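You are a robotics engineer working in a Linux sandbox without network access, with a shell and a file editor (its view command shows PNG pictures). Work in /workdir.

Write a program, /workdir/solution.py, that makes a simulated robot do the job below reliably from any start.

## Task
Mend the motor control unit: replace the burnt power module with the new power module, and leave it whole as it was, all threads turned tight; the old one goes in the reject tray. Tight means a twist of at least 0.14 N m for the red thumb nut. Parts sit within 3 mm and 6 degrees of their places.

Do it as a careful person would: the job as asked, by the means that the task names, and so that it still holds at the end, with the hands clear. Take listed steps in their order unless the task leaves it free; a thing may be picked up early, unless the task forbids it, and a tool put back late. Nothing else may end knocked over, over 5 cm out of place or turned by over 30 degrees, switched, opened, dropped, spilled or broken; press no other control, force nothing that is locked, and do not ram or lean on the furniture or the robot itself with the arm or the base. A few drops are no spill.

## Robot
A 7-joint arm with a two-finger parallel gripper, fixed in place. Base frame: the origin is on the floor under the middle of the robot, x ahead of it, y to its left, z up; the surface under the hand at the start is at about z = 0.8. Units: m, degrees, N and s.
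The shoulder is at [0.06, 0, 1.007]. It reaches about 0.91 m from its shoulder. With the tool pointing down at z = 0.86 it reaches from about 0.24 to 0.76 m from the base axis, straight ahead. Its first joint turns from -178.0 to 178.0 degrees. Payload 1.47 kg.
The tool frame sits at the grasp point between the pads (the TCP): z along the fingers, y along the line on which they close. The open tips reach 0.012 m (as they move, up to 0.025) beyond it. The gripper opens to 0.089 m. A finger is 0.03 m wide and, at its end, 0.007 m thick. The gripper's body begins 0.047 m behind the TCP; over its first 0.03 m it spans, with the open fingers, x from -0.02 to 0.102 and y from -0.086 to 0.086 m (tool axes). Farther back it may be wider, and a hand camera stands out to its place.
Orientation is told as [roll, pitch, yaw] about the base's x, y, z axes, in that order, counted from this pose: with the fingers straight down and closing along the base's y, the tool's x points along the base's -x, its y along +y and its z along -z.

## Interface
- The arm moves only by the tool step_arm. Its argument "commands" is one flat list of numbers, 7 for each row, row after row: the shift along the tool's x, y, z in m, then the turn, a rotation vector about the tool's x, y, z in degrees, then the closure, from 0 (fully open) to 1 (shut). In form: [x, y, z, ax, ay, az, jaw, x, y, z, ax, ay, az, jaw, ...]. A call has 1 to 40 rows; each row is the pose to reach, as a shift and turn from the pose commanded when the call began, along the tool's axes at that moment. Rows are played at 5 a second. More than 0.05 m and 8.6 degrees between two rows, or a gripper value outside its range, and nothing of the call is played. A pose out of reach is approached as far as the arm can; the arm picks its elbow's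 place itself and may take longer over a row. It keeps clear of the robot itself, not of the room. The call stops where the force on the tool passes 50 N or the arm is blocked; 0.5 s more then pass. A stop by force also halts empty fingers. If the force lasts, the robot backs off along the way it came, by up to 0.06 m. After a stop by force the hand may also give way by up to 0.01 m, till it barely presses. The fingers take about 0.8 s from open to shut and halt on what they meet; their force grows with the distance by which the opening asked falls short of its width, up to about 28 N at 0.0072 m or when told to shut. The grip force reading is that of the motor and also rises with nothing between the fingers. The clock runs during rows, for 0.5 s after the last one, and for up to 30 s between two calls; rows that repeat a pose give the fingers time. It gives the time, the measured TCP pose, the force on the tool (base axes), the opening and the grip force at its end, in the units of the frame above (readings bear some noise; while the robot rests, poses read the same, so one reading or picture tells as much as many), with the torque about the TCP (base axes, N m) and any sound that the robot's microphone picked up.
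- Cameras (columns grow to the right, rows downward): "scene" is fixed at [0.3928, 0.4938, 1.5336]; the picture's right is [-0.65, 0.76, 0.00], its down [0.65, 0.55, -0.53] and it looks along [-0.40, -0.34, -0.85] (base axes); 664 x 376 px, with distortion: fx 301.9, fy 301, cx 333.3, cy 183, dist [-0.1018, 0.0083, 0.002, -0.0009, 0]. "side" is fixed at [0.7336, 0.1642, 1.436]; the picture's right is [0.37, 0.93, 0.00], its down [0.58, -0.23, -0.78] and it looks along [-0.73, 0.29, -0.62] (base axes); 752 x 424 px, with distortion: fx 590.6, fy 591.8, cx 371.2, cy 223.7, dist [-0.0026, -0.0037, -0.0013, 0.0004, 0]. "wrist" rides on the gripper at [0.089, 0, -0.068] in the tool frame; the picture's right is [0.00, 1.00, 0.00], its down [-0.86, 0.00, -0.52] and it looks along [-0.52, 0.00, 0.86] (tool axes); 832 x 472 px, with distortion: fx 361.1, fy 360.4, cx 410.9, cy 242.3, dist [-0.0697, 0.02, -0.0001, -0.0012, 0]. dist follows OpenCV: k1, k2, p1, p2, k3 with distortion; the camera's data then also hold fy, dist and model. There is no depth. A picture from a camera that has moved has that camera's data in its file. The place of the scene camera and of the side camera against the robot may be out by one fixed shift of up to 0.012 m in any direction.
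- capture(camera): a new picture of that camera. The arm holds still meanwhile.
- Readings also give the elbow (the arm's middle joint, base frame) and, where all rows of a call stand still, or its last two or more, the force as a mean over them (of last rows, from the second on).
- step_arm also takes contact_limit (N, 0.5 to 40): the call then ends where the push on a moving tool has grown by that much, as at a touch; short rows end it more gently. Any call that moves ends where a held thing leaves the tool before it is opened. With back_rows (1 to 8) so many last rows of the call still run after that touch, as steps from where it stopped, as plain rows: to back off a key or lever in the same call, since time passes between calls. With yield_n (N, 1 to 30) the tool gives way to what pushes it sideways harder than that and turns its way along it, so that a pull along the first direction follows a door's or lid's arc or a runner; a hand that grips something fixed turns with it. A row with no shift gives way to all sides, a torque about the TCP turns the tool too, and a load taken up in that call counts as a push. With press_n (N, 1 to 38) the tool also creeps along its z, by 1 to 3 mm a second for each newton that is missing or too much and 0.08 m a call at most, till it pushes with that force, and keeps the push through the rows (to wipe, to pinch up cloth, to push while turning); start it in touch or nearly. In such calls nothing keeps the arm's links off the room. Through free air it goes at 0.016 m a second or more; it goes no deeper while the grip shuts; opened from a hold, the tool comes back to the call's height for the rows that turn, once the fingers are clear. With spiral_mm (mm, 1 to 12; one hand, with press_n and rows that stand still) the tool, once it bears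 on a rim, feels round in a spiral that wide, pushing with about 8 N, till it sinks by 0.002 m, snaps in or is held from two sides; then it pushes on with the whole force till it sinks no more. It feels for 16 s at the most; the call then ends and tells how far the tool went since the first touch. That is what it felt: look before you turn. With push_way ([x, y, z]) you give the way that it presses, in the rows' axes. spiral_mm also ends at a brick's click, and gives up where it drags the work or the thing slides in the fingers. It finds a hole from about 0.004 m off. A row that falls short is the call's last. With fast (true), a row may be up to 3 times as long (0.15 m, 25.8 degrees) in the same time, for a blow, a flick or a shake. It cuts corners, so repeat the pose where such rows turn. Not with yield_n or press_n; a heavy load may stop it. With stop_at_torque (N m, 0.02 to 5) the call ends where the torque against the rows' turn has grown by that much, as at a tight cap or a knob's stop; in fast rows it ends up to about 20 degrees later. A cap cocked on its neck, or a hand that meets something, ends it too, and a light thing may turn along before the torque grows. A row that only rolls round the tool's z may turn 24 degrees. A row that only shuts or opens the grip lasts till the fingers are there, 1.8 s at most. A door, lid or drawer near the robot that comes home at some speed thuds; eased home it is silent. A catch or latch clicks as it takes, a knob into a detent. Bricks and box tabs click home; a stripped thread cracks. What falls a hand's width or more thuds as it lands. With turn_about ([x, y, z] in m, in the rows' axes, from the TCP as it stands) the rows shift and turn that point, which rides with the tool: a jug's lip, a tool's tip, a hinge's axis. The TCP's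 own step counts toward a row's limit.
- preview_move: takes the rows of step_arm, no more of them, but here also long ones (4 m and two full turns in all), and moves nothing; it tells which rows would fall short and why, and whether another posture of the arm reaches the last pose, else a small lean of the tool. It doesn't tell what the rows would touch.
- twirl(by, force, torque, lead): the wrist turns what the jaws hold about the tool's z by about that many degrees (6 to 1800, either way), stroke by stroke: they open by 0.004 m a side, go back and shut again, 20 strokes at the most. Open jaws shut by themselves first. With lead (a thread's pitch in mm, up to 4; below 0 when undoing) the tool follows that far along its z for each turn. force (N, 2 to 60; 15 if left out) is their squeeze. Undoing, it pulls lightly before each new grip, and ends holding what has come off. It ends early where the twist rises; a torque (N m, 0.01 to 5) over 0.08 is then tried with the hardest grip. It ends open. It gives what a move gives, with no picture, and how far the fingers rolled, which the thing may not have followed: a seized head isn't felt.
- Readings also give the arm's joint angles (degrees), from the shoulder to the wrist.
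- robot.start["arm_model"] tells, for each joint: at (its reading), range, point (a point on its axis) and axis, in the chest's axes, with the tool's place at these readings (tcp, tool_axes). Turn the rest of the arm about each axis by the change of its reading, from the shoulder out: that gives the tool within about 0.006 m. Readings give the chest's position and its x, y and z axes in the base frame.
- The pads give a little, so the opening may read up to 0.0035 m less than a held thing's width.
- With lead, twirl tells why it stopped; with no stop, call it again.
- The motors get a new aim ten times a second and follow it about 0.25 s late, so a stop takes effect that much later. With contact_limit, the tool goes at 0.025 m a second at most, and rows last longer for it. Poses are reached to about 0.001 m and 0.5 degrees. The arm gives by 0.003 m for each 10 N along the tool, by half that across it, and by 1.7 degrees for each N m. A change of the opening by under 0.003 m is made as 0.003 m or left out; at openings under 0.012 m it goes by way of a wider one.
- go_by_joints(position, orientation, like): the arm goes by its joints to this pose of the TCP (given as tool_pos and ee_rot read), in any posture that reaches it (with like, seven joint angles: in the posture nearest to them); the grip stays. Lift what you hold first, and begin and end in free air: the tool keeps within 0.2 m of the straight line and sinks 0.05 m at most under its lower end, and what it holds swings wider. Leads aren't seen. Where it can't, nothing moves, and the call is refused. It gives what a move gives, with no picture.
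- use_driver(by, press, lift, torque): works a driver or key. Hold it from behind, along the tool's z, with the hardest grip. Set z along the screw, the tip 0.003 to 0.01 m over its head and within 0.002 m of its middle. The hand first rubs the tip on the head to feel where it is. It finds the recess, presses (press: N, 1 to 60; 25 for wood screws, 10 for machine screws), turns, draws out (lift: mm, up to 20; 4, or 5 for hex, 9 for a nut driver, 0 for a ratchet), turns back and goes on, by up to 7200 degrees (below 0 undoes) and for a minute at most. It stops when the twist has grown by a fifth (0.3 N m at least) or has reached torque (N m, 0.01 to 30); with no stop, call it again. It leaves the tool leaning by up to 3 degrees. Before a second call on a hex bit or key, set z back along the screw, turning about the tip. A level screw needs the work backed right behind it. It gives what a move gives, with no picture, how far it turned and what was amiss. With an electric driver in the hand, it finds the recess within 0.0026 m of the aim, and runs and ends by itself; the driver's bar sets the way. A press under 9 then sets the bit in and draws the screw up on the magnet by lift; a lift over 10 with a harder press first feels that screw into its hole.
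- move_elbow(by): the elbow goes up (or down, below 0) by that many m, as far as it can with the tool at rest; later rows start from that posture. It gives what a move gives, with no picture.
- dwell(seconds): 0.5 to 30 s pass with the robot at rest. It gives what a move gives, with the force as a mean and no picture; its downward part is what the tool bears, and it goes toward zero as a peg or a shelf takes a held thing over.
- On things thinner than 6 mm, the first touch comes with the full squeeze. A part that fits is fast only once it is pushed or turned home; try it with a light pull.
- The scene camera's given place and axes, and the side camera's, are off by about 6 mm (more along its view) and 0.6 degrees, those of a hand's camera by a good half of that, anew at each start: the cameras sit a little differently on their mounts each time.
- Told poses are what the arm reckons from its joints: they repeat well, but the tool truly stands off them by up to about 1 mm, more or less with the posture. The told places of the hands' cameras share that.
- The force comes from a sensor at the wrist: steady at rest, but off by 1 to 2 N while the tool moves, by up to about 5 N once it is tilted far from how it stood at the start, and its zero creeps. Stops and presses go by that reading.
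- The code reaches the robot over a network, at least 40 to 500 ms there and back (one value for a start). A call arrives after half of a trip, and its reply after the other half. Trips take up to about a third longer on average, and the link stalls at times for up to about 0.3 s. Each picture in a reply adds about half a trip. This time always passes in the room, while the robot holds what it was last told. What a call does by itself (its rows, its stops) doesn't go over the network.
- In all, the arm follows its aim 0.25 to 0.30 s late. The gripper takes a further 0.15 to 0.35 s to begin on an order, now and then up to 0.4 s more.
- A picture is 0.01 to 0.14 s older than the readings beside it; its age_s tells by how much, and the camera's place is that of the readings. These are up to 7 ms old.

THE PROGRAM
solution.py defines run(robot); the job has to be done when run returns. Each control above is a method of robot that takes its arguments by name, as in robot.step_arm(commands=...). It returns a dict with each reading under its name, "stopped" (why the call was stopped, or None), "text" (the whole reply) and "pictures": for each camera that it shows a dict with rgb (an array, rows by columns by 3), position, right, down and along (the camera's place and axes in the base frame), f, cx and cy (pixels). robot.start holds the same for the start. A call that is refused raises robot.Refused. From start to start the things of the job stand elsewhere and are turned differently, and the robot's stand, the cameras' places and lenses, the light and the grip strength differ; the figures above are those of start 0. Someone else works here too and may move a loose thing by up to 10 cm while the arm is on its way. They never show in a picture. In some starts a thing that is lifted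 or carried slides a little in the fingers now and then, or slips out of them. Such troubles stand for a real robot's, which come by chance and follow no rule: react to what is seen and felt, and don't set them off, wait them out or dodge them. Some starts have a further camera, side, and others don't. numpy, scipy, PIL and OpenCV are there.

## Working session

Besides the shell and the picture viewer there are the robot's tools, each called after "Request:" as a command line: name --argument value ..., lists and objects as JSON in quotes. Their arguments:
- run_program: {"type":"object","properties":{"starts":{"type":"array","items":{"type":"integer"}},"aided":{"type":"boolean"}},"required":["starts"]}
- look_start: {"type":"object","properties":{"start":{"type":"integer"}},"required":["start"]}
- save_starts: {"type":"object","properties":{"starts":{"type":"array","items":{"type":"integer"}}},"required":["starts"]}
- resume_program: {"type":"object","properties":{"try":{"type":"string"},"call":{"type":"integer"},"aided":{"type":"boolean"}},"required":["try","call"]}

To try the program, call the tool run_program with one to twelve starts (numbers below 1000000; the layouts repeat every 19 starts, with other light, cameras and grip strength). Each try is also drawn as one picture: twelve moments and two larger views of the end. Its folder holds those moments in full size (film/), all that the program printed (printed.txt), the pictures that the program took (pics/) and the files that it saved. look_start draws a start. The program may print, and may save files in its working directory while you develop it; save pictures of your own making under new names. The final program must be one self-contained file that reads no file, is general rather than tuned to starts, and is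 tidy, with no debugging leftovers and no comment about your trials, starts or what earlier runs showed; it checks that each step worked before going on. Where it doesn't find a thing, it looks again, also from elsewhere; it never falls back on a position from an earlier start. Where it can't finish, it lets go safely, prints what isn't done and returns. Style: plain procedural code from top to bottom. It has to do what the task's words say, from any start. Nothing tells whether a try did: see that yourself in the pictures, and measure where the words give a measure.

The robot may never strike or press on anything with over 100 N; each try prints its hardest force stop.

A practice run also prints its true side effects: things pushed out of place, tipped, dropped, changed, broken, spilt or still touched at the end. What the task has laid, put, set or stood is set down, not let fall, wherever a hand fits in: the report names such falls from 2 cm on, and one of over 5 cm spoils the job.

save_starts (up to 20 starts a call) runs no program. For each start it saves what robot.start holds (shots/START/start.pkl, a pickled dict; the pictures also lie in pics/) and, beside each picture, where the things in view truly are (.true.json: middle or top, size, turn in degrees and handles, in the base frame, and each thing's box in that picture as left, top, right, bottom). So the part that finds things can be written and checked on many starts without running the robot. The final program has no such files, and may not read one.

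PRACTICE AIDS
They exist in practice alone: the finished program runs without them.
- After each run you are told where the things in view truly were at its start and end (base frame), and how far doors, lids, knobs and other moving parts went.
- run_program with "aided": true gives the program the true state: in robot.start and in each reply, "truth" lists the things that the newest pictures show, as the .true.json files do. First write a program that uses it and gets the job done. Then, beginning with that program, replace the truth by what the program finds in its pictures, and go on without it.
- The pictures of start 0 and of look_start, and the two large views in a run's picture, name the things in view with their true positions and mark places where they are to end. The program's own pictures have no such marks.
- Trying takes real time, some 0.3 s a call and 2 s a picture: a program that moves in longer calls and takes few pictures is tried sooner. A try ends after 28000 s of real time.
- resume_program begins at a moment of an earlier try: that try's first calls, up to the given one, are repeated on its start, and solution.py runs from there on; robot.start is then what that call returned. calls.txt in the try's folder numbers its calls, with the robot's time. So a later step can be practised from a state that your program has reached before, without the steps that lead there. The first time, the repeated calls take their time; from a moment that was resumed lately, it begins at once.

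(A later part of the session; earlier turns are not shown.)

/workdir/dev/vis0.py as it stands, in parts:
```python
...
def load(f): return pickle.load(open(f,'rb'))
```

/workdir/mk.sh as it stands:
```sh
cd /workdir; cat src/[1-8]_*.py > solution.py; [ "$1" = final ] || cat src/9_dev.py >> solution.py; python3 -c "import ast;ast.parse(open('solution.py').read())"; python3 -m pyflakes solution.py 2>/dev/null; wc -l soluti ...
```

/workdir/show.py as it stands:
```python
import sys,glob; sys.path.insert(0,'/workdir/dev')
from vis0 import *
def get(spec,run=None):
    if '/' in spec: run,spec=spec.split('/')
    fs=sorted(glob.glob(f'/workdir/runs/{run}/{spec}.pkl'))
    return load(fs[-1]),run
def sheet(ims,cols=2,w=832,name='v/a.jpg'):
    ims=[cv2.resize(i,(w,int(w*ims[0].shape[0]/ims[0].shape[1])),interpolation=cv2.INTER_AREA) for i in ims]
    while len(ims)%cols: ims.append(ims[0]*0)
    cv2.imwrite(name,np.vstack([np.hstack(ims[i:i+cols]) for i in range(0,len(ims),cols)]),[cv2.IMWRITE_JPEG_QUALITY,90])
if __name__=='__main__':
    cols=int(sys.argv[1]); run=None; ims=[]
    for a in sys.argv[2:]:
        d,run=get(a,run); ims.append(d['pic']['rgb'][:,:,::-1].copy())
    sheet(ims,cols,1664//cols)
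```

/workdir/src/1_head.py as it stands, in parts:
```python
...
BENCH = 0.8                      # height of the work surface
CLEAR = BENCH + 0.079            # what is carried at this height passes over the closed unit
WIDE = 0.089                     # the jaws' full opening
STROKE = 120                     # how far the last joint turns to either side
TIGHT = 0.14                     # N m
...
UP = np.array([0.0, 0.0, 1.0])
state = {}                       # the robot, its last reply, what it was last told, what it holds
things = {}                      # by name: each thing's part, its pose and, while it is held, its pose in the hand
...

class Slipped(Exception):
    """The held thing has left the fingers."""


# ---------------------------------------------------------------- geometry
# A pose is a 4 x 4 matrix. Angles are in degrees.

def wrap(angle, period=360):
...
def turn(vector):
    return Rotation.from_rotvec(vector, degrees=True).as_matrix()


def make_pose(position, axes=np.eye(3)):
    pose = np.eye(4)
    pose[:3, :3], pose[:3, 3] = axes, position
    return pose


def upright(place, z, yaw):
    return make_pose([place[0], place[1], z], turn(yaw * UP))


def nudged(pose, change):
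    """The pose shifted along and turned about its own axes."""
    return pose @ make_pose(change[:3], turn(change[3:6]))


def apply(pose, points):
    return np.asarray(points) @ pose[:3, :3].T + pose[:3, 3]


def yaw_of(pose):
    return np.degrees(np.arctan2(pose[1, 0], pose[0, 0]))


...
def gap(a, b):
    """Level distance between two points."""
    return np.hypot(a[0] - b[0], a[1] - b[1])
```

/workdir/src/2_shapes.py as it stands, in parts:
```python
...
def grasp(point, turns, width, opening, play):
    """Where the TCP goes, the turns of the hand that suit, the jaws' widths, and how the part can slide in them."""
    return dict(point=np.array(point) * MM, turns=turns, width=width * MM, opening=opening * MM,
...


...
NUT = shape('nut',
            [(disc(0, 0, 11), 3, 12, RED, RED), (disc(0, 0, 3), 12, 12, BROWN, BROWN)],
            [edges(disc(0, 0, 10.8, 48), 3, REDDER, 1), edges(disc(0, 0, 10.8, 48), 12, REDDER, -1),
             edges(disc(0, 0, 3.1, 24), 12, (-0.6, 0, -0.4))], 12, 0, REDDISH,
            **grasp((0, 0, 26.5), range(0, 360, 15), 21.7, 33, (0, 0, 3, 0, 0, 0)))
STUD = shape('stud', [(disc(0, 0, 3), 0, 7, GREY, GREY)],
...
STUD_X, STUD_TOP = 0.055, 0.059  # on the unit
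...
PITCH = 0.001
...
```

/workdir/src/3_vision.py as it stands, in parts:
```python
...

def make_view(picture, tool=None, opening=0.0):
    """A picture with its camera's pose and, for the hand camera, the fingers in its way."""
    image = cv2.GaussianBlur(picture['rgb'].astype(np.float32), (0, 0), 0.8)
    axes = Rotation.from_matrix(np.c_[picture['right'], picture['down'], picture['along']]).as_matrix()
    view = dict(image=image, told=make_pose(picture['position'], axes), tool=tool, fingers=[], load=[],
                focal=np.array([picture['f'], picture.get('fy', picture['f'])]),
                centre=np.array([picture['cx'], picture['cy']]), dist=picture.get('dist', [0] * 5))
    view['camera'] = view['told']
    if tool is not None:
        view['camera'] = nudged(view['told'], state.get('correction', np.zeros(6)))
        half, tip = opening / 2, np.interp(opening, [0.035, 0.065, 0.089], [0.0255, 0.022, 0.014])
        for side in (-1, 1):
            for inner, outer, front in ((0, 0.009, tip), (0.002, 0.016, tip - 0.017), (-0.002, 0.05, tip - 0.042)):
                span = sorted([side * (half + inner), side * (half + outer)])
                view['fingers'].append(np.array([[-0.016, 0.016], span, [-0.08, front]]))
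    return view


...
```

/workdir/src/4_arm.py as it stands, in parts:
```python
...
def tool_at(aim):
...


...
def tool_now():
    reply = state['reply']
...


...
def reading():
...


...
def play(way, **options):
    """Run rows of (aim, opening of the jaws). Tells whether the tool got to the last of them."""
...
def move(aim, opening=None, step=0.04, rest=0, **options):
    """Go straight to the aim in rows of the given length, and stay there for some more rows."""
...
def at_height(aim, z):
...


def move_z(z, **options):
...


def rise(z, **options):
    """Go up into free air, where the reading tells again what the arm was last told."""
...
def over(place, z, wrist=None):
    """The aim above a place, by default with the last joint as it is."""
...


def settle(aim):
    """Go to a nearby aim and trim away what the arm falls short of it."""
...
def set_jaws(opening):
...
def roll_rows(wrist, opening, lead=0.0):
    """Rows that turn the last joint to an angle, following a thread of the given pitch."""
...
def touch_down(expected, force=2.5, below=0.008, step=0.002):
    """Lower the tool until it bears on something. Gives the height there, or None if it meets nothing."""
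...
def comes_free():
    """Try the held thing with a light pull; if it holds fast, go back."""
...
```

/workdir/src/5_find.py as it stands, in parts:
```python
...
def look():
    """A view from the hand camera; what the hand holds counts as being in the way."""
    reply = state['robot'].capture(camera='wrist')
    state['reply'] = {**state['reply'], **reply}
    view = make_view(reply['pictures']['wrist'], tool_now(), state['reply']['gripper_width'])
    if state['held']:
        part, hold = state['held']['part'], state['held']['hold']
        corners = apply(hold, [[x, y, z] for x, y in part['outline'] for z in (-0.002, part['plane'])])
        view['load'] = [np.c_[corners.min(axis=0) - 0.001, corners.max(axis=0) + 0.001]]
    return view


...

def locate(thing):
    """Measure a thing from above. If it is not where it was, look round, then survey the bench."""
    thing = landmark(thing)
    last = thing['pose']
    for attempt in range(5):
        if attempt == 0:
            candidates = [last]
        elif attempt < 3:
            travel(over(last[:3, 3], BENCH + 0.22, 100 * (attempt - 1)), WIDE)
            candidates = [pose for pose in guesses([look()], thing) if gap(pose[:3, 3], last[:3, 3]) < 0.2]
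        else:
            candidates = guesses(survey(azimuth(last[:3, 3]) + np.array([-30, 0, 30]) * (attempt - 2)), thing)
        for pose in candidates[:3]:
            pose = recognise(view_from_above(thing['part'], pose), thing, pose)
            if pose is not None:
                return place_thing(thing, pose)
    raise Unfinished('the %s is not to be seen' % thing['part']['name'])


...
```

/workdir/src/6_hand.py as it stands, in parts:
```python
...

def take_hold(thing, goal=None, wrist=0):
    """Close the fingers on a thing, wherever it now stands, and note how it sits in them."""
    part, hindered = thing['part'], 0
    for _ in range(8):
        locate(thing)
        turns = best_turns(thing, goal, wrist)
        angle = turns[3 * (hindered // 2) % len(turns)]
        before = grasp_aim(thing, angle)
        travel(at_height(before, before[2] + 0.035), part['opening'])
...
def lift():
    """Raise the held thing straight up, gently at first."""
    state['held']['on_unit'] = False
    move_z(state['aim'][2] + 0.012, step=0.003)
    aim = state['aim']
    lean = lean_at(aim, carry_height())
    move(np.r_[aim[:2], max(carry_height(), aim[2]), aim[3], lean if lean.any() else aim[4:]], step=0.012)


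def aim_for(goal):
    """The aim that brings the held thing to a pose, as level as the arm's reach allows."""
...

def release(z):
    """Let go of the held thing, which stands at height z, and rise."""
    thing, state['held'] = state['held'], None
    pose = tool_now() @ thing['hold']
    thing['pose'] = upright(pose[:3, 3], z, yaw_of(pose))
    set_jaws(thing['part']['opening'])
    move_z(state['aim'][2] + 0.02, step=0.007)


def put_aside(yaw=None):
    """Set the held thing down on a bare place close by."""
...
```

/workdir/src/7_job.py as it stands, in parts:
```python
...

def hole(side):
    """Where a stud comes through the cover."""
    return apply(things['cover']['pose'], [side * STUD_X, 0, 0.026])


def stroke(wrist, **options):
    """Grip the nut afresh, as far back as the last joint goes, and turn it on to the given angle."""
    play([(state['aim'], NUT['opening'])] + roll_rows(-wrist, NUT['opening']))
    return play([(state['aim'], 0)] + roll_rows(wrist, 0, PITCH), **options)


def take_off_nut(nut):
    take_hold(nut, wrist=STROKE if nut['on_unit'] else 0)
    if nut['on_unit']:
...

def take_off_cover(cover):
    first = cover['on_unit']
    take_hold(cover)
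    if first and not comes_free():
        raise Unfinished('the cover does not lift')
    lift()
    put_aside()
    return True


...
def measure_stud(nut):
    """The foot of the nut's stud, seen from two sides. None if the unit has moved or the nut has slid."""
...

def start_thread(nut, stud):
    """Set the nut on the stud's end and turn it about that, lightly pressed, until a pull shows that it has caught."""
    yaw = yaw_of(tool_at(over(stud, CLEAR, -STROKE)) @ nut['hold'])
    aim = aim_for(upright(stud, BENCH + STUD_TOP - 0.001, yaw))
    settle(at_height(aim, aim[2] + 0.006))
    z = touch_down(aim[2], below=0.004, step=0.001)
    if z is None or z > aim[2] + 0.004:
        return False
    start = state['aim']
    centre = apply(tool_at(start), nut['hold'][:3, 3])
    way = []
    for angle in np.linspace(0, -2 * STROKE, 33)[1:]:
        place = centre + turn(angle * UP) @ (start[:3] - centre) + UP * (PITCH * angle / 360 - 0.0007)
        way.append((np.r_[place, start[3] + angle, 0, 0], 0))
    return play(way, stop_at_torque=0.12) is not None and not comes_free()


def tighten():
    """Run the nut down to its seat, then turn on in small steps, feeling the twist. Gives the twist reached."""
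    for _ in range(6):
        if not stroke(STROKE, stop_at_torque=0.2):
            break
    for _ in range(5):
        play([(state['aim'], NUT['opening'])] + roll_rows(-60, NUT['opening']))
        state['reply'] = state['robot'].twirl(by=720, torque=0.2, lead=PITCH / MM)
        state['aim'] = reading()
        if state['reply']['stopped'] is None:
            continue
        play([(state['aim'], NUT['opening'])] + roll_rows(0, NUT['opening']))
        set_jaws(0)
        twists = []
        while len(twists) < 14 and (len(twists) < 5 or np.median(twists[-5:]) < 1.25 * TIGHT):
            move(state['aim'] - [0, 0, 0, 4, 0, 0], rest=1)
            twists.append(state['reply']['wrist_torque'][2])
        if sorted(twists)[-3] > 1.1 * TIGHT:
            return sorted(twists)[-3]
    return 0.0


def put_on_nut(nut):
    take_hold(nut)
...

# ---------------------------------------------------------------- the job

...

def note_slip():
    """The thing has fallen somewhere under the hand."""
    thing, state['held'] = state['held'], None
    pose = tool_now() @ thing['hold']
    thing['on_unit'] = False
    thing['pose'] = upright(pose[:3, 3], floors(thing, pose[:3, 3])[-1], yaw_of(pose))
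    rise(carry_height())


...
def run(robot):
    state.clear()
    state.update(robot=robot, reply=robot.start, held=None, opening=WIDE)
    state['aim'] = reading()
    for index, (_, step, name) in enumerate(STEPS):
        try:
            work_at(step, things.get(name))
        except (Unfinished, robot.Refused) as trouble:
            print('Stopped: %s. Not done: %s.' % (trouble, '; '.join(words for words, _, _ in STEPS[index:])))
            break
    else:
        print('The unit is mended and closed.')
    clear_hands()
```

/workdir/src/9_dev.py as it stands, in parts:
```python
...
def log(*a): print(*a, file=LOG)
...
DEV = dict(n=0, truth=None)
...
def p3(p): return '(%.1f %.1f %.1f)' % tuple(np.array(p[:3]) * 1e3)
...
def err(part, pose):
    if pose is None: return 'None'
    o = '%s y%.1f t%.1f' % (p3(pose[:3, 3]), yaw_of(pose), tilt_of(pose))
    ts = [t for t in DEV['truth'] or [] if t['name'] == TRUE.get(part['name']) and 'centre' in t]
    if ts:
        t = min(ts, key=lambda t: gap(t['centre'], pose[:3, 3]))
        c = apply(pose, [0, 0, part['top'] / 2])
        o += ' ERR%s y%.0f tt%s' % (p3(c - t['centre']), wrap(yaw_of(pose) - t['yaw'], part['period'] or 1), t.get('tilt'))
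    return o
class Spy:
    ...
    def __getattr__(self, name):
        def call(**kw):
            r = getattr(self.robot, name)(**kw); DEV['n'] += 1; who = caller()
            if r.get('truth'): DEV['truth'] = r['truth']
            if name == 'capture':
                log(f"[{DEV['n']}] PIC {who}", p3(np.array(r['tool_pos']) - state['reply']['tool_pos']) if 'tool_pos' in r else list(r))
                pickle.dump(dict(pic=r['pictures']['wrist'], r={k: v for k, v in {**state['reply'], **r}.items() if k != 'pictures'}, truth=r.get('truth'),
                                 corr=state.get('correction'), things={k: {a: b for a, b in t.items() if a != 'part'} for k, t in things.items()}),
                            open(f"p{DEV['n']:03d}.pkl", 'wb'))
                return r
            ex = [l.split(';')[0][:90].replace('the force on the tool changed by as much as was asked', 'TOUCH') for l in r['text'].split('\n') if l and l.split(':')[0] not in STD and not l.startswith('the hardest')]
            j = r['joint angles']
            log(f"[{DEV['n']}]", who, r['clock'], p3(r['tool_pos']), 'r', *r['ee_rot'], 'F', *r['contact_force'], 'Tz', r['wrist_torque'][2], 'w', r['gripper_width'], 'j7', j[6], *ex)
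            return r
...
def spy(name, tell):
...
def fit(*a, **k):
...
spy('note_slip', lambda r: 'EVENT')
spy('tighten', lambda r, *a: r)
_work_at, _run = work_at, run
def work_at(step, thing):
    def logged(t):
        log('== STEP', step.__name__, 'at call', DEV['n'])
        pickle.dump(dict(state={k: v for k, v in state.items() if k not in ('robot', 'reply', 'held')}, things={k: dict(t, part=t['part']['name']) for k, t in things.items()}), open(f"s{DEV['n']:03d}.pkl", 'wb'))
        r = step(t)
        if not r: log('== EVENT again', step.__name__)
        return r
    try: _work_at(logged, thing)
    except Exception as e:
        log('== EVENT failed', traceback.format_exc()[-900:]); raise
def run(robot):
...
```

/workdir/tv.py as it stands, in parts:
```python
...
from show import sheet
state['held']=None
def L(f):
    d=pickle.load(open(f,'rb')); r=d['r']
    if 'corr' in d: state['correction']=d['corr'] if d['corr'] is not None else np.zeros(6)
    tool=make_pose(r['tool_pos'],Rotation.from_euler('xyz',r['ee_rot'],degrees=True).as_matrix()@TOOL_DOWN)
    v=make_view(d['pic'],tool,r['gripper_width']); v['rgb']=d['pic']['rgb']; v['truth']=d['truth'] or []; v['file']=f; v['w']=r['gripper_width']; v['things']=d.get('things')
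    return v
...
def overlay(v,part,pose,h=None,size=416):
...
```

```bash
cd /workdir && sed -n 22,80p runs/018_start17/log.txt | cut -c1-170; ls runs/018_start17 runs/018_start17/film | head -30 | tr '\n' ' '
```

```text
[18] travel<calibrate_on_cover 32.9 (364.9 468.5 899.7) r -0.1 -0.1 147.0 F -0.2 0.0 0.1 Tz -0.01 w 0.0888 j7 93.5
[19] PIC calibrate_on_cover<find_everything ['stopped', 'text', 'taken', 'truth', 'pictures']
  * calibrate (0.6 -3.2 0.4) [-0.11  0.52  0.12] med 0.13 (362.9 471.7 826.0) y77.9 t0.0 ERR(-0.1 0.7 0.0) y-0 tt0 [0.98, 0.86, 0.86, 0.98, 0.86, 0.86, 0.97, 0.81, 0.77, 
  * free_spot cover (154.9 455.7 800.0)
== STEP take_off_nut at call 19
[20] rise<travel 34.3 (364.9 468.4 904.5) r -0.2 -0.1 147.1 F -0.1 0.2 -0.1 Tz 0.0 w 0.0888 j7 93.4
[21] travel<view_from_above 35.4 (363.0 471.6 937.0) r -0.2 -0.1 147.0 F 0.1 0.2 0.0 Tz -0.01 w 0.0888 j7 93.4
[22] PIC view_from_above<locate ['stopped', 'text', 'taken', 'truth', 'pictures']
  * recognise cover sc0.71 [0.98, 0.77, 0.77] (362.7 471.9 826.0) y77.9 t0.0 ERR(-0.3 0.9 0.0) y-0 tt0
[23] travel<take_hold 37.4 (351.2 418.1 913.3) r -0.2 -0.2 120.1 F -0.3 -0.1 0.2 Tz 0.0 w 0.0336 j7 116.6
[24] PIC take_hold<take_off_nut ['stopped', 'text', 'taken', 'truth', 'pictures']
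  * recognise cover sc0.56 [0.99, 0.87, 0.9] (362.7 471.7 826.0) y77.9 t0.0 ERR(-0.3 0.7 0.0) y-0 tt0
  * recognise nut sc0.98 [1.0] (351.2 417.9 852.0) y0.0 t0.0 ERR(0.2 -0.1 0.0) y0 tt0
[25] settle<take_hold 38.9 (351.5 417.7 898.4) r -0.2 -0.2 120.1 F 0.2 0.2 0.0 Tz 0.01 w 0.0336 j7 116.7
[26] take_hold<take_off_nut 40.6 (350.6 418.4 878.3) r -0.1 -0.1 120.1 F 0.1 -0.1 0.1 Tz 0.0 w 0.0336 j7 117.1
[27] set_jaws<take_hold 41.9 (351.1 418.1 878.5) r -0.1 -0.1 120.2 F -0.3 0.4 0.1 Tz -0.02 w 0.0221 j7 117.0
[28] PIC note_hold<take_hold ['stopped', 'text', 'taken', 'truth', 'pictures']
  * note_hold nut (0.6 -0.0 26.5) [0.99] (351.4 417.7 852.0) y0.2 t0.1 ERR(0.4 -0.4 -0.0) y0 tt0
[29] take_off_nut<logged 44.9 (351.5 417.6 879.0) r -0.1 0.0 -4.8 F 0.1 -0.7 0.2 Tz 0.01 w 0.0221 j7 -110.6
[30] stroke<take_off_nut 48.4 (350.3 418.2 878.7) r 0.0 0.1 115.0 F -1.9 0.4 0.2 Tz 0.03 w 0.0329 j7 122.4
[31] stroke<take_off_nut 52.2 (351.4 418.4 880.3) r 0.0 0.0 -4.7 F -0.2 0.0 -0.1 Tz 0.0 w 0.0 j7 -110.7
[32] rise<note_slip 53.1 (351.9 417.9 904.9) r 0.1 -0.1 -4.8 F 0.3 0.1 0.4 Tz -0.01 w 0.0 j7 -112.1
  * note_slip EVENT
== STEP take_off_nut at call 32
[33] travel<view_from_above 54.7 (350.8 418.4 904.5) r 0.0 0.0 -4.8 F 0.2 0.3 0.2 Tz 0.01 w 0.0888 j7 -111.9
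[34] PIC view_from_above<locate ['stopped', 'text', 'taken', 'truth', 'pictures']
  * recognise nut sc0.28 [0.04] None
[35] travel<locate 59.0 (350.6 418.7 1020.3) r 0.0 0.3 -124.8 F 0.2 -0.1 0.1 Tz 0.0 w 0.0888 j7 2.7
[36] PIC locate<take_hold ['stopped', 'text', 'taken', 'truth', 'pictures']
  * guesses nut ['(382.7 404.6 852.0)']
[37] travel<view_from_above 62.0 (382.6 404.1 904.9) r -0.1 -0.1 -128.5 F 0.0 0.2 0.3 Tz -0.01 w 0.0888 j7 5.5
[38] PIC view_from_above<locate ['stopped', 'text', 'taken', 'truth', 'pictures']
  * recognise nut sc0.87 [1.0] (382.6 404.7 852.0) y0.0 t0.0 ERR(-0.4 -0.3 -1.0) y0 tt0
[39] travel<take_hold 63.8 (382.8 405.0 913.8) r -0.1 0.0 -135.1 F 0.1 -0.1 0.3 Tz 0.0 w 0.0329 j7 11.7
[40] PIC take_hold<take_off_nut ['stopped', 'text', 'taken', 'truth', 'pictures']
  * recognise nut sc0.87 [1.0] (382.5 405.0 852.0) y0.0 t0.0 ERR(-0.5 -0.0 -1.0) y0 tt0
[41] settle<take_hold 65.1 (382.4 404.7 898.1) r -0.1 -0.1 -135.1 F 0.2 0.3 0.4 Tz 0.0 w 0.0329 j7 12.2
[42] take_hold<take_off_nut 66.8 (382.3 405.7 878.1) r -0.1 -0.1 -135.1 F 0.0 0.1 0.3 Tz 0.0 w 0.0329 j7 13.1
[43] set_jaws<take_hold 68.0 (382.2 404.4 878.3) r 0.0 0.0 -135.1 F -0.1 -0.9 0.4 Tz -0.01 w 0.0216 j7 13.0
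[44] PIC note_hold<take_hold ['stopped', 'text', 'taken', 'truth', 'pictures']
  * note_hold nut (0.8 0.0 26.3) [0.92] (382.8 404.9 852.0) y-0.1 t0.0 ERR(-0.2 -0.1 -1.0) y-0 tt0
[45] lift<take_off_nut 69.9 (382.6 405.3 885.7) r 0.3 -0.2 -135.0 F -0.1 2.5 -12.7 Tz 0.04 w 0.0221 j7 13.0
[46] lift<take_off_nut 71.0 (381.7 404.9 904.6) r 0.4 -0.4 -134.9 F -0.4 1.2 -14.2 Tz 0.08 w 0.0228 j7 12.4
  * free_spot nut (462.9 391.7 800.0)
[47] travel<carry_over 72.5 (461.5 391.6 903.7) r 0.3 -0.1 -142.4 F -1.5 1.8 -13.6 Tz -0.03 w 0.0228 j7 13.5
[48] touch_down<put_aside 73.7 (463.4 389.8 902.2) r 0.3 0.2 -142.5 F 0.2 -1.9 -10.7 Tz 0.03 w 0.0223 j7 13.4 stopped in row 2: TOUCH
[49] touch_down<put_aside 74.8 (463.5 390.0 902.4) r 0.4 0.1 -142.4 F 1.2 -1.9 -9.7 Tz 0.0 w 0.0223 j7 13.5 stopped in row 2: TOUCH
[50] touch_down<put_aside 76.2 (463.2 390.6 903.1) r 0.5 0.1 -142.4 F 1.5 -1.3 -10.6 Tz 0.01 w 0.0223 j7 13.5 stopped in row 3: TOUCH
  * touch_down +76.8
  * free_spot nut (482.9 355.7 800.0)
[51] rise<travel 77.0 (462.7 391.6 904.6) r 0.2 0.0 -142.4 F 1.7 -1.2 -10.5 Tz 0.01 w 0.0223 j7 13.4
[52] travel<carry_over 78.3 (481.0 356.5 904.2) r -0.1 -0.1 -146.3 F -1.3 2.2 -13.3 Tz 0.02 w 0.0223 j7 12.1
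[53] touch_down<put_aside 79.5 (483.0 353.7 901.6) r 0.0 -0.1 -146.4 F -0.9 -1.9 -10.1 Tz 0.02 w 0.0221 j7 12.1 stopped in row 2: TOUCH
[54] touch_down<put_aside 80.7 (483.0 354.4 902.7) r 0.1 0.0 -146.4 F 1.6 -1.3 -10.4 Tz -0.01 w 0.0221 j7 12.3 stopped in row 3: TOUCH
[55] touch_down<put_aside 81.8 (482.4 354.6 903.6) r 0.2 -0.1 -146.4 F 1.0 -2.1 -9.9 Tz -0.01 w 0.0221 j7 12.3 stopped in row 2: TOUCH
  * touch_down +77.3
  * free_spot nut (518.9 375.7 800.0)
[56] rise<travel 82.7 (482.1 355.2 904.5) r 0.2 -0.1 -146.4 F -0.3 -2.1 -11.1 Tz -0.02 w 0.0221 j7 12.3
[57] travel<carry_over 84.0 (517.8 375.2 903.3) r -0.2 -0.4 -147.3 F -1.1 -1.1 -9.8 Tz 0.01 w 0.0221 j7 13.0
runs/018_start17: calls.txt film film.png log.txt p002.pkl p004.pkl p006.pkl p008.pkl p011.pkl p015.pkl p019.pkl p022.pkl p024.pkl p028.pkl p034.pkl p036.pkl p038.pkl p040.pkl p044.pkl p063.pkl p065.pkl p067.pkl p069.pkl p071.pkl p073.pkl p075.pkl p077.pkl p079.pkl p081.pkl 
```

```bash
cd /workdir && cat > t10.py <<'EOF'
import sys
from tv import *
ims=[]
for f in sys.argv[1:]:
    v=L('runs/'+f+'.pkl'); ims.append(v['rgb'][:,:,::-1].copy())
    print(f,[(t['name'],np.round(t['centre'],3).tolist(),t.get('yaw'),t.get('tilt')) for t in v['truth'] if 'centre' in t and any(k in t['name'] for k in('nut','unit','module'))])
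sheet(ims,2,700)
EOF
python3 t10.py 018_start17/p024 018_start17/p028 018_start17/p034 018_start17/p036; sed -n 29,33p runs/018_start17/calls.txt | cut -c1-300
```

```text
018_start17/p024 [('motor control unit', [0.363, 0.471, 0.83], 78.0, 0), ('control unit cover', [0.363, 0.471, 0.847], 78.0, 0), ('power module', [0.642, 0.404, 0.812], 116.0, 0), ('red thumb nut', [0.351, 0.418, 0.858], 78.0, 0), ('red thumb nut', [0.374, 0.525, 0.858], 78.0, 0)]
018_start17/p028 [('motor control unit', [0.363, 0.471, 0.83], 78.0, 0), ('control unit cover', [0.363, 0.471, 0.847], 78.0, 0), ('power module', [0.642, 0.404, 0.812], 116.0, 0), ('red thumb nut', [0.351, 0.418, 0.858], 78.0, 0), ('red thumb nut', [0.374, 0.525, 0.858], 78.0, 0)]
018_start17/p034 [('motor control unit', [0.382, 0.46, 0.83], 91.0, 0), ('control unit cover', [0.382, 0.46, 0.847], 91.0, 0), ('power module', [0.642, 0.404, 0.812], 116.0, 0), ('red thumb nut', [0.383, 0.405, 0.859], -28.0, 0), ('red thumb nut', [0.381, 0.515, 0.858], 91.0, 0)]
018_start17/p036 [('motor control unit', [0.382, 0.46, 0.83], 91.0, 0), ('control unit cover', [0.382, 0.46, 0.847], 91.0, 0), ('power module', [0.642, 0.404, 0.812], 116.0, 0), ('red thumb nut', [0.383, 0.405, 0.859], -28.0, 0), ('red thumb nut', [0.381, 0.515, 0.858], 91.0, 0)]
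29 44.9 s step_arm
30 48.4 s step_arm
31 52.2 s step_arm
32 53.1 s step_arm
33 54.7 s step_arm
```

View /workdir/v/a.jpg

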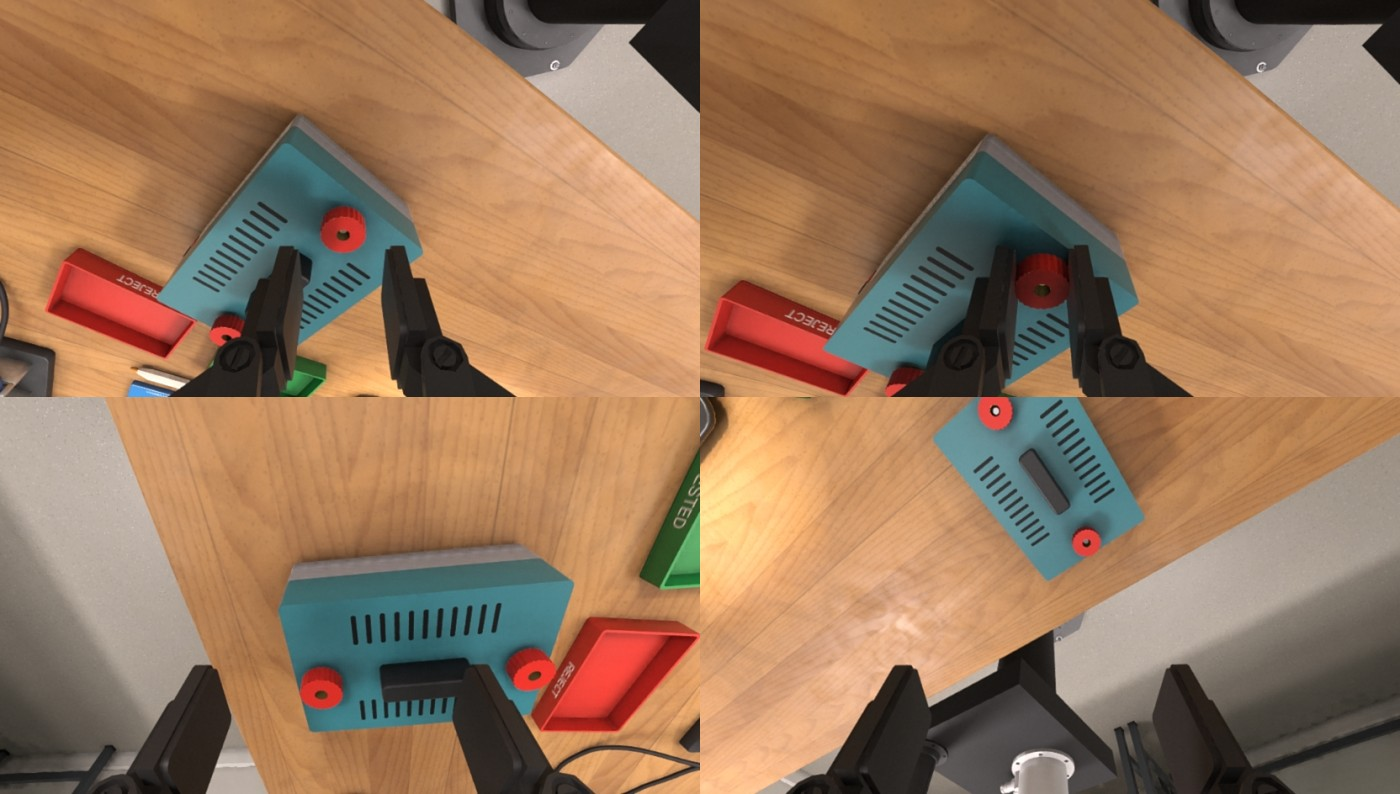

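```bash
cd /workdir && cat > t11.py <<'EOF'
import sys
from tv import *
ims=[]
for f,name in [('018_start6/p213','first nut'),('018_start6/p237','first nut'),('018_start6/p284','second nut'),('018_start6/p231','first nut')]:
    v=L('runs/'+f+'.pkl'); t=v['things'][name]
    pose=v['tool']@t['first_hold']
    p,sh=fit([v],NUT,pose,NUT['play'],(6,3,2)); print(f,sh,(p-pose)[:3,3]*1e3)
    ims.append(overlay(v,NUT,p,size=400))
sheet(ims,4,400)
d=pickle.load(open('runs/018_start6/p213.pkl','rb')); print({k:v for k,v in d['pic'].items() if k!='rgb'})
import glob
for f in sorted(glob.glob('shots/*/start.pkl'))[:4]:
    s=pickle.load(open(f,'rb')); print(f,s['tool_pos'],s['ee_rot'],list(s['pictures']),s['pictures']['wrist']['position'])
EOF
python3 t11.py
```

```text
018_start6/p213 0.36764705882352944 [0.00093544 0.00102444 0.28101923]
018_start6/p237 0.5147058823529411 [-0.00095416 -0.00053688 -0.2805332 ]
018_start6/p284 0.7941176470588235 [ 0.0008145   0.00063636 -0.41876109]
018_start6/p231 0.8382352941176471 [6.44769108e-03 3.98286722e-04 1.17044134e+00]
{'position': array([0.1944, 0.4234, 0.9809]), 'right': array([-0.0462,  0.999 , -0.0033]), 'down': array([0.856 , 0.0413, 0.5153]), 'along': array([ 0.5148,  0.021 , -0.8571]), 'f': 361.1, 'cx': 410.9, 'cy': 242.3, 'fy': 360.4, 'dist': array([-0.0697,  0.02  , -0.0001, -0.0012,  0.    ]), 'model': 'radial', 'age_s': 0.13}
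shots/0/start.pkl [-0.0011, 0.4834, 1.0441] [0.0, 0.0, 0.0] ['scene', 'wrist', 'side'] [-0.0896  0.4839  1.1122]
shots/1/start.pkl [0.3351, 0.3193, 1.1393] [0.0, 0.0, 0.0] ['scene', 'wrist', 'side'] [0.248  0.3192 1.2087]
shots/10/start.pkl [0.0393, 0.4612, 1.1403] [0.0, 0.0, 0.0] ['scene', 'wrist', 'side'] [-0.0477  0.461   1.2099]
shots/11/start.pkl [-0.0595, 0.5021, 1.1163] [0.0, 0.0, 0.0] ['scene', 'wrist', 'side'] [-0.1456  0.5017  1.1859]
```

View /workdir/v/a.jpg

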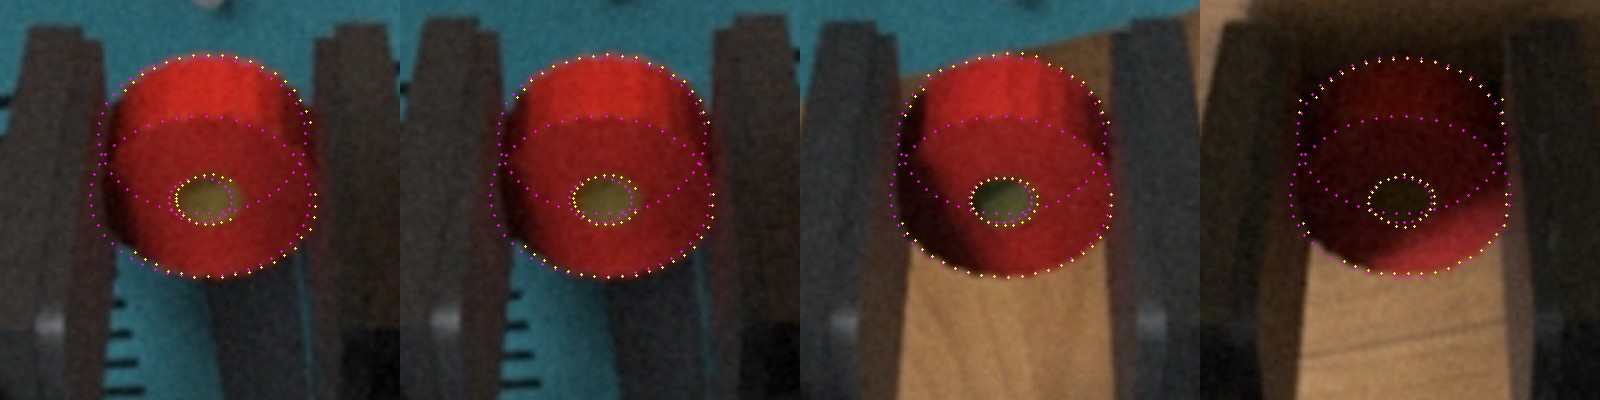

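```bash
cd /workdir && grep -h -A3 "start_thread<put" runs/01[78]*/log.txt | grep "\* comes_free" | sort | uniq -c; grep -h "touch_down<start" -A1 runs/01[78]*/log.txt | grep "\* touch" | tr '\n' ' '; grep -h "start_thread<put_on" runs/01[78]*/log.txt | cut -c1-200 | head -20; grep -h "lift<" runs/018_start[1-7]/log.txt | awk '{print $2, $11,$12,$13,$14}' | sort | awk '{if ($5<-2 || $5>2) print}' | head
```

```text
     12   * comes_free False
  * touch_down +0.4   * touch_down -1.2   * touch_down -0.5   * touch_down +0.3   * touch_down +0.8   * touch_down +1.5   * touch_down -0.7   * touch_down -0.2   * touch_down -0.5   * touch_down -0.6   * touch_down -1.3   * touch_down -1.0 [287] start_thread<put_on_nut 484.5 (182.5 465.2 883.5) r -0.6 0.0 135.0 F -3.5 1.0 -0.4 Tz 0.02 w 0.0216 j7 121.9
[220] start_thread<put_on_nut 413.1 (282.3 507.7 884.5) r 0.1 0.0 126.2 F 1.6 2.1 2.3 Tz 0.01 w 0.0216 j7 124.2
[276] start_thread<put_on_nut 558.1 (385.6 544.9 883.9) r -0.1 0.1 119.1 F 2.3 1.6 -1.3 Tz 0.02 w 0.0219 j7 119.2
[227] start_thread<put_on_nut 396.2 (231.9 353.5 883.5) r 0.4 0.0 123.9 F -2.6 -3.8 -0.8 Tz 0.03 w 0.022 j7 114.9
[278] start_thread<put_on_nut 529.7 (340.4 372.8 883.2) r 0.2 0.0 113.2 F 0.4 -4.0 1.0 Tz 0.04 w 0.0215 j7 121.7
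[224] start_thread<put_on_nut 491.8 (347.9 312.7 884.0) r 0.0 0.0 106.9 F -0.3 0.0 -3.6 Tz 0.02 w 0.022 j7 118.8
[273] start_thread<put_on_nut 663.4 (436.0 379.0 883.7) r 0.2 -0.1 105.2 F 0.1 -0.7 -0.8 Tz 0.0 w 0.0217 j7 122.1
[216] start_thread<put_on_nut 455.3 (316.1 371.1 883.1) r -0.2 0.4 115.5 F 1.6 -2.3 0.2 Tz 0.0 w 0.0216 j7 123.2
[240] start_thread<put_on_nut 449.2 (282.4 425.1 883.7) r 0.2 0.0 122.4 F 2.2 -1.1 0.3 Tz 0.02 w 0.0216 j7 121.3
[289] start_thread<put_on_nut 582.0 (390.9 444.1 883.0) r 0.0 0.1 113.0 F 3.2 2.4 -1.8 Tz 0.02 w 0.0216 j7 121.3
[215] start_thread<put_on_nut 401.0 (267.5 297.9 883.8) r 0.1 0.0 115.1 F -1.3 -0.3 3.2 Tz 0.03 w 0.0221 j7 107.2
[284] start_thread<put_on_nut 564.9 (352.2 368.3 884.1) r -0.2 0.0 111.7 F -1.0 0.1 0.5 Tz -0.02 w 0.0216 j7 121.0
lift<put_on_nut F -1.3 -1.3 -13.6
lift<put_on_nut F -1.9 0.8 -14.3
lift<put_on_nut F -2.3 -2.1 -12.9
lift<put_on_nut F -2.8 -0.4 -13.7
lift<put_on_nut F -3.2 -0.5 -14.2
lift<put_on_nut F -3.3 -1.0 -12.2
lift<put_on_nut F 0.5 0.6 -13.4
lift<put_on_nut F 2.7 1.5 -13.0
```

```bash
cd /workdir && cp -r src src_018 && python3 - <<'EOF'
import re
def sub(f, a, b):
    s=open(f).read(); assert s.count(a)==1, (f,a,s.count(a)); open(f,'w').write(s.replace(a,b))
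sub('src/1_head.py','''class Slipped(Exception):
    """The held thing has left the fingers."""
''','''class Slipped(Exception):
    """The held thing has left the fingers."""


class Stuck(Exception):
    """The held thing does not come along."""
''')
sub('src/2_shapes.py','grasp((0, 0, 26.5), range(0, 360, 15), 21.7, 33, (0, 0, 3, 0, 0, 0))','grasp((0, 0, 28), range(0, 360, 15), 21.7, 28.5, (0.5, 0.5, 3, 0, 0, 0))')
sub('src/3_vision.py','''def make_view(picture, tool=None, opening=0.0):
    """A picture with its camera's pose and, for the hand camera, the fingers in its way."""
    image = cv2.GaussianBlur(picture['rgb'].astype(np.float32), (0, 0), 0.8)
    axes = Rotation.from_matrix(np.c_[picture['right'], picture['down'], picture['along']]).as_matrix()
    view = dict(image=image, told=make_pose(picture['position'], axes), tool=tool, fingers=[], load=[],
''','''def camera_of(picture):
    axes = Rotation.from_matrix(np.c_[picture['right'], picture['down'], picture['along']]).as_matrix()
    return make_pose(picture['position'], axes)


def make_view(picture, opening=None):
    """A picture with its camera's pose and, for the hand camera, the tool's pose and the fingers in its way."""
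    image = cv2.GaussianBlur(picture['rgb'].astype(np.float32), (0, 0), 0.8)
    view = dict(image=image, told=camera_of(picture), fingers=[], load=[],
''')
sub('src/3_vision.py','''    if tool is not None:
        view['camera'] = nudged(view['told'], state.get('correction', np.zeros(6)))
''','''    if opening is not None:
        view['tool'] = view['told'] @ np.linalg.inv(state['mount'])
        view['camera'] = nudged(view['told'], state['correction'])
''')
sub('src/5_find.py','''    reply = state['robot'].capture(camera='wrist')
    state['reply'] = {**state['reply'], **reply}
    view = make_view(reply['pictures']['wrist'], tool_now(), state['reply']['gripper_width'])
''','''    view = make_view(state['robot'].capture(camera='wrist')['pictures']['wrist'], state['reply']['gripper_width'])
''')
sub('src/7_job.py','''    state.update(robot=robot, reply=robot.start, held=None, opening=WIDE)
    state['aim'] = reading()
''','''    state.update(robot=robot, reply=robot.start, held=None, opening=WIDE, correction=np.zeros(6))
    state.update(aim=reading(), mount=np.linalg.inv(tool_now()) @ camera_of(robot.start['pictures']['wrist']))
''')
sub('src/6_hand.py','''        locate(thing)
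        turns = best_turns''','''        locate(thing)
        if part is NUT and not thing['on_unit']:
            note_stud(thing)
        turns = best_turns''')
sub('src/6_hand.py','''            if pose is None:
                continue
            thing['pose'] = pose
''','''            if pose is None:
                thing['on_unit'] = False
                continue
            thing['pose'] = pose
''')
sub('src/6_hand.py','''def take_hold(thing''','''def hole(side):
    """Where a stud comes through the cover."""
    return apply(things['cover']['pose'], [side * STUD_X, 0, 0.026])


def note_stud(nut):
    """A nut that is seen at a stud may be caught on its thread."""
    for side in (-1, 1):
        if things['cover']['on_unit'] and gap(nut['pose'][:3, 3], hole(side)) < 0.008:
            nut.update(on_unit=True, side=side)


def take_hold(thing''')
sub('src/6_hand.py','''    state['held']['on_unit'] = False
    move_z(state['aim'][2] + 0.012, step=0.003)
    aim = state['aim']
''','''    aim = state['aim']
    if not move_z(aim[2] + 0.012, step=0.003, contact_limit=5):
        move(aim, step=0.003)
        raise Stuck
    state['held']['on_unit'], aim = False, state['aim']
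''')
sub('src/6_hand.py','''def release(z):
    """Let go of the held thing, which stands at height z, and rise."""
    thing, state['held'] = state['held'], None
    pose = tool_now() @ thing['hold']
    thing['pose'] = upright(pose[:3, 3], z, yaw_of(pose))
    set_jaws(thing['part']['opening'])
    move_z(state['aim'][2] + 0.02, step=0.007)
''','''def let_go(thing):
    state['held'] = None
    set_jaws(thing['part']['opening'])
    move_z(state['aim'][2] + 0.02, step=0.007)


def release(z):
    """Let go of the held thing, which now stands at height z."""
    thing = state['held']
    pose = tool_now() @ thing['hold']
    thing['pose'] = upright(pose[:3, 3], z, yaw_of(pose))
    let_go(thing)
''')
s=open('src/7_job.py').read()
a=s.index('def hole(side):'); b=s.index('def take_off_cover')
s=s[:a]+'''def regrip(wrist):
    """Open the fingers a little, turn them to an angle and shut them again. Tells whether they have the nut."""
    if play([(state['aim'], NUT['opening'])] + roll_rows(wrist, NUT['opening']), stop_at_torque=0.2):
        set_jaws(0)
    return abs(state['reply']['gripper_width'] - NUT['width']) < 0.003


def screw(nut, wrist, **options):
    """Turn the gripped nut along its thread until the last joint is at an angle. Tells whether it went all the way."""
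    z, seat = state['aim'][2], hole(nut['side'])[2]
    arrived = play(roll_rows(wrist, 0, PITCH if wrist < 0 or nut['pose'][2, 3] > seat else 0), **options)
    nut['pose'][2, 3] += state['aim'][2] - z
    return arrived


def unscrew(nut):
    """Turn the nut stroke by stroke until a light pull takes it along."""
    state['held'] = None
    while nut['pose'][2, 3] < BENCH + STUD_TOP + 0.004:
        screw(nut, -STROKE)
        if comes_free():
            state['held'] = nut
            return True
        if not regrip(STROKE):
            break
    else:
        nut['pose'][2, 3] = hole(nut['side'])[2] + 0.002
    let_go(nut)
    return False


def take_off_nut(nut):
    take_hold(nut, wrist=STROKE if nut['on_unit'] else 0)
    if nut['on_unit'] and not unscrew(nut):
        return False
    lift()
    put_aside()
    return True


'''+s[b:]
a=s.index('def start_thread'); b=s.index('# ---------------------------------------------------------------- the job')
s=s[:a]+'''def start_thread(nut, stud):
    """Set the nut on the stud's end and turn it about that, lightly pressed, until a pull shows that it has caught."""
    yaw = yaw_of(tool_at(over(stud, CLEAR, -STROKE)) @ nut['hold'])
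    aim = aim_for(upright(stud, BENCH + STUD_TOP - 0.001, yaw))
    settle(at_height(aim, aim[2] + 0.006))
    z = touch_down(aim[2], below=0.004, step=0.001)
    if z is None or z > aim[2] + 0.004:
        return False
    start = state['aim']
    centre = apply(tool_at(start), nut['hold'][:3, 3])
    way = []
    for angle in np.linspace(0, -2 * STROKE, 33)[1:]:
        place = centre + turn(angle * UP) @ (start[:3] - centre) + UP * (PITCH * angle / 360 - 0.0007)
        way.append((np.r_[place, start[3] + angle, 0, 0], 0))
    play(way, stop_at_torque=0.12)
    if comes_free():
        return False
    state['held'] = None
    nut.update(on_unit=True, pose=upright(stud, BENCH + STUD_TOP - 0.0015, 0))
    set_jaws(NUT['opening'])
    move(np.r_[stud[:2], nut['pose'][2, 3] + NUT['point'][2], state['aim'][3], 0, 0])
    return True


def feel_twist():
    """Turn the gripped nut on in small steps. Gives the twist that it has borne in at least three of them."""
    twists = []
    while len(twists) < 5 or len(twists) < 14 and np.median(twists[-5:]) < 1.25 * TIGHT:
        move(state['aim'] - [0, 0, 0, 4, 0, 0], rest=1)
        twists.append(state['reply']['wrist_torque'][2])
    return sorted(twists)[-3]


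def tighten(nut):
    """Run the nut down to its seat and turn it tight. Gives the twist reached."""
    for _ in range(14):
        if not regrip(-STROKE):
            break
        arrived = screw(nut, STROKE, stop_at_torque=0.15)
        if (not arrived or state['reply']['wrist_torque'][2] > 0.5 * TIGHT) and regrip(0):
            twist = feel_twist()
            if twist > 1.1 * TIGHT:
                return twist
    return 0.0


def put_on_nut(nut):
    take_hold(nut, wrist=-STROKE if nut['on_unit'] else 0)
    if not nut['on_unit']:
        lift()
        stud = measure_stud(nut)
        if stud is None or not start_thread(nut, stud):
            put_aside()
            locate(things['cover'])
            return False
    state['held'] = None
    twist = tighten(nut)
    let_go(nut)
    if twist and nut['pose'][2, 3] > hole(nut['side'])[2] + 0.002:
        take_off_nut(nut)
        return False
    return twist > TIGHT


'''+s[b:]
s=s.replace('''            note_slip()
    raise''','''            note_slip()
        except Stuck:
            let_go(state['held'])
    raise''')
open('src/7_job.py','w').write(s)
sub('src/9_dev.py','''log(f"[{DEV['n']}] PIC {who}", p3(np.array(r['tool_pos']) - state['reply']['tool_pos']) if 'tool_pos' in r else list(r))''','''log(f"[{DEV['n']}] PIC {who}")''')
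sub('src/9_dev.py',"corr=state.get('correction'),","corr=state.get('correction'), mount=state['mount'],")
sub('src/9_dev.py',"spy('tighten', lambda r, *a: r)","spy('tighten', lambda r, n: '%s z%.1f' % (r, n['pose'][2, 3] * 1e3))\nspy('unscrew', lambda r, n: '%s z%.1f' % (r, n['pose'][2, 3] * 1e3))")
sub('src/9_dev.py','''    except Exception as e:
''','''    except Unfinished as e:
        log('== EVENT failed', e); raise
    except Exception as e:
''')
sub('src/9_dev.py','''        r = step(t)
''','''        try: r = step(t)
        except Stuck: log('== EVENT stuck'); raise
''')
sub('tv.py',"v=make_view(d['pic'],tool,r['gripper_width']);","state['mount']=d['mount'] if 'mount' in d else np.linalg.inv(tool)@camera_of(d['pic'])\n    v=make_view(d['pic'],r['gripper_width']);")
sub('tv.py',"state['held']=None","state['held']=None; state['correction']=np.zeros(6)")
EOF
bash mk.sh; nproc
```

```text
1384 solution.py
2
```

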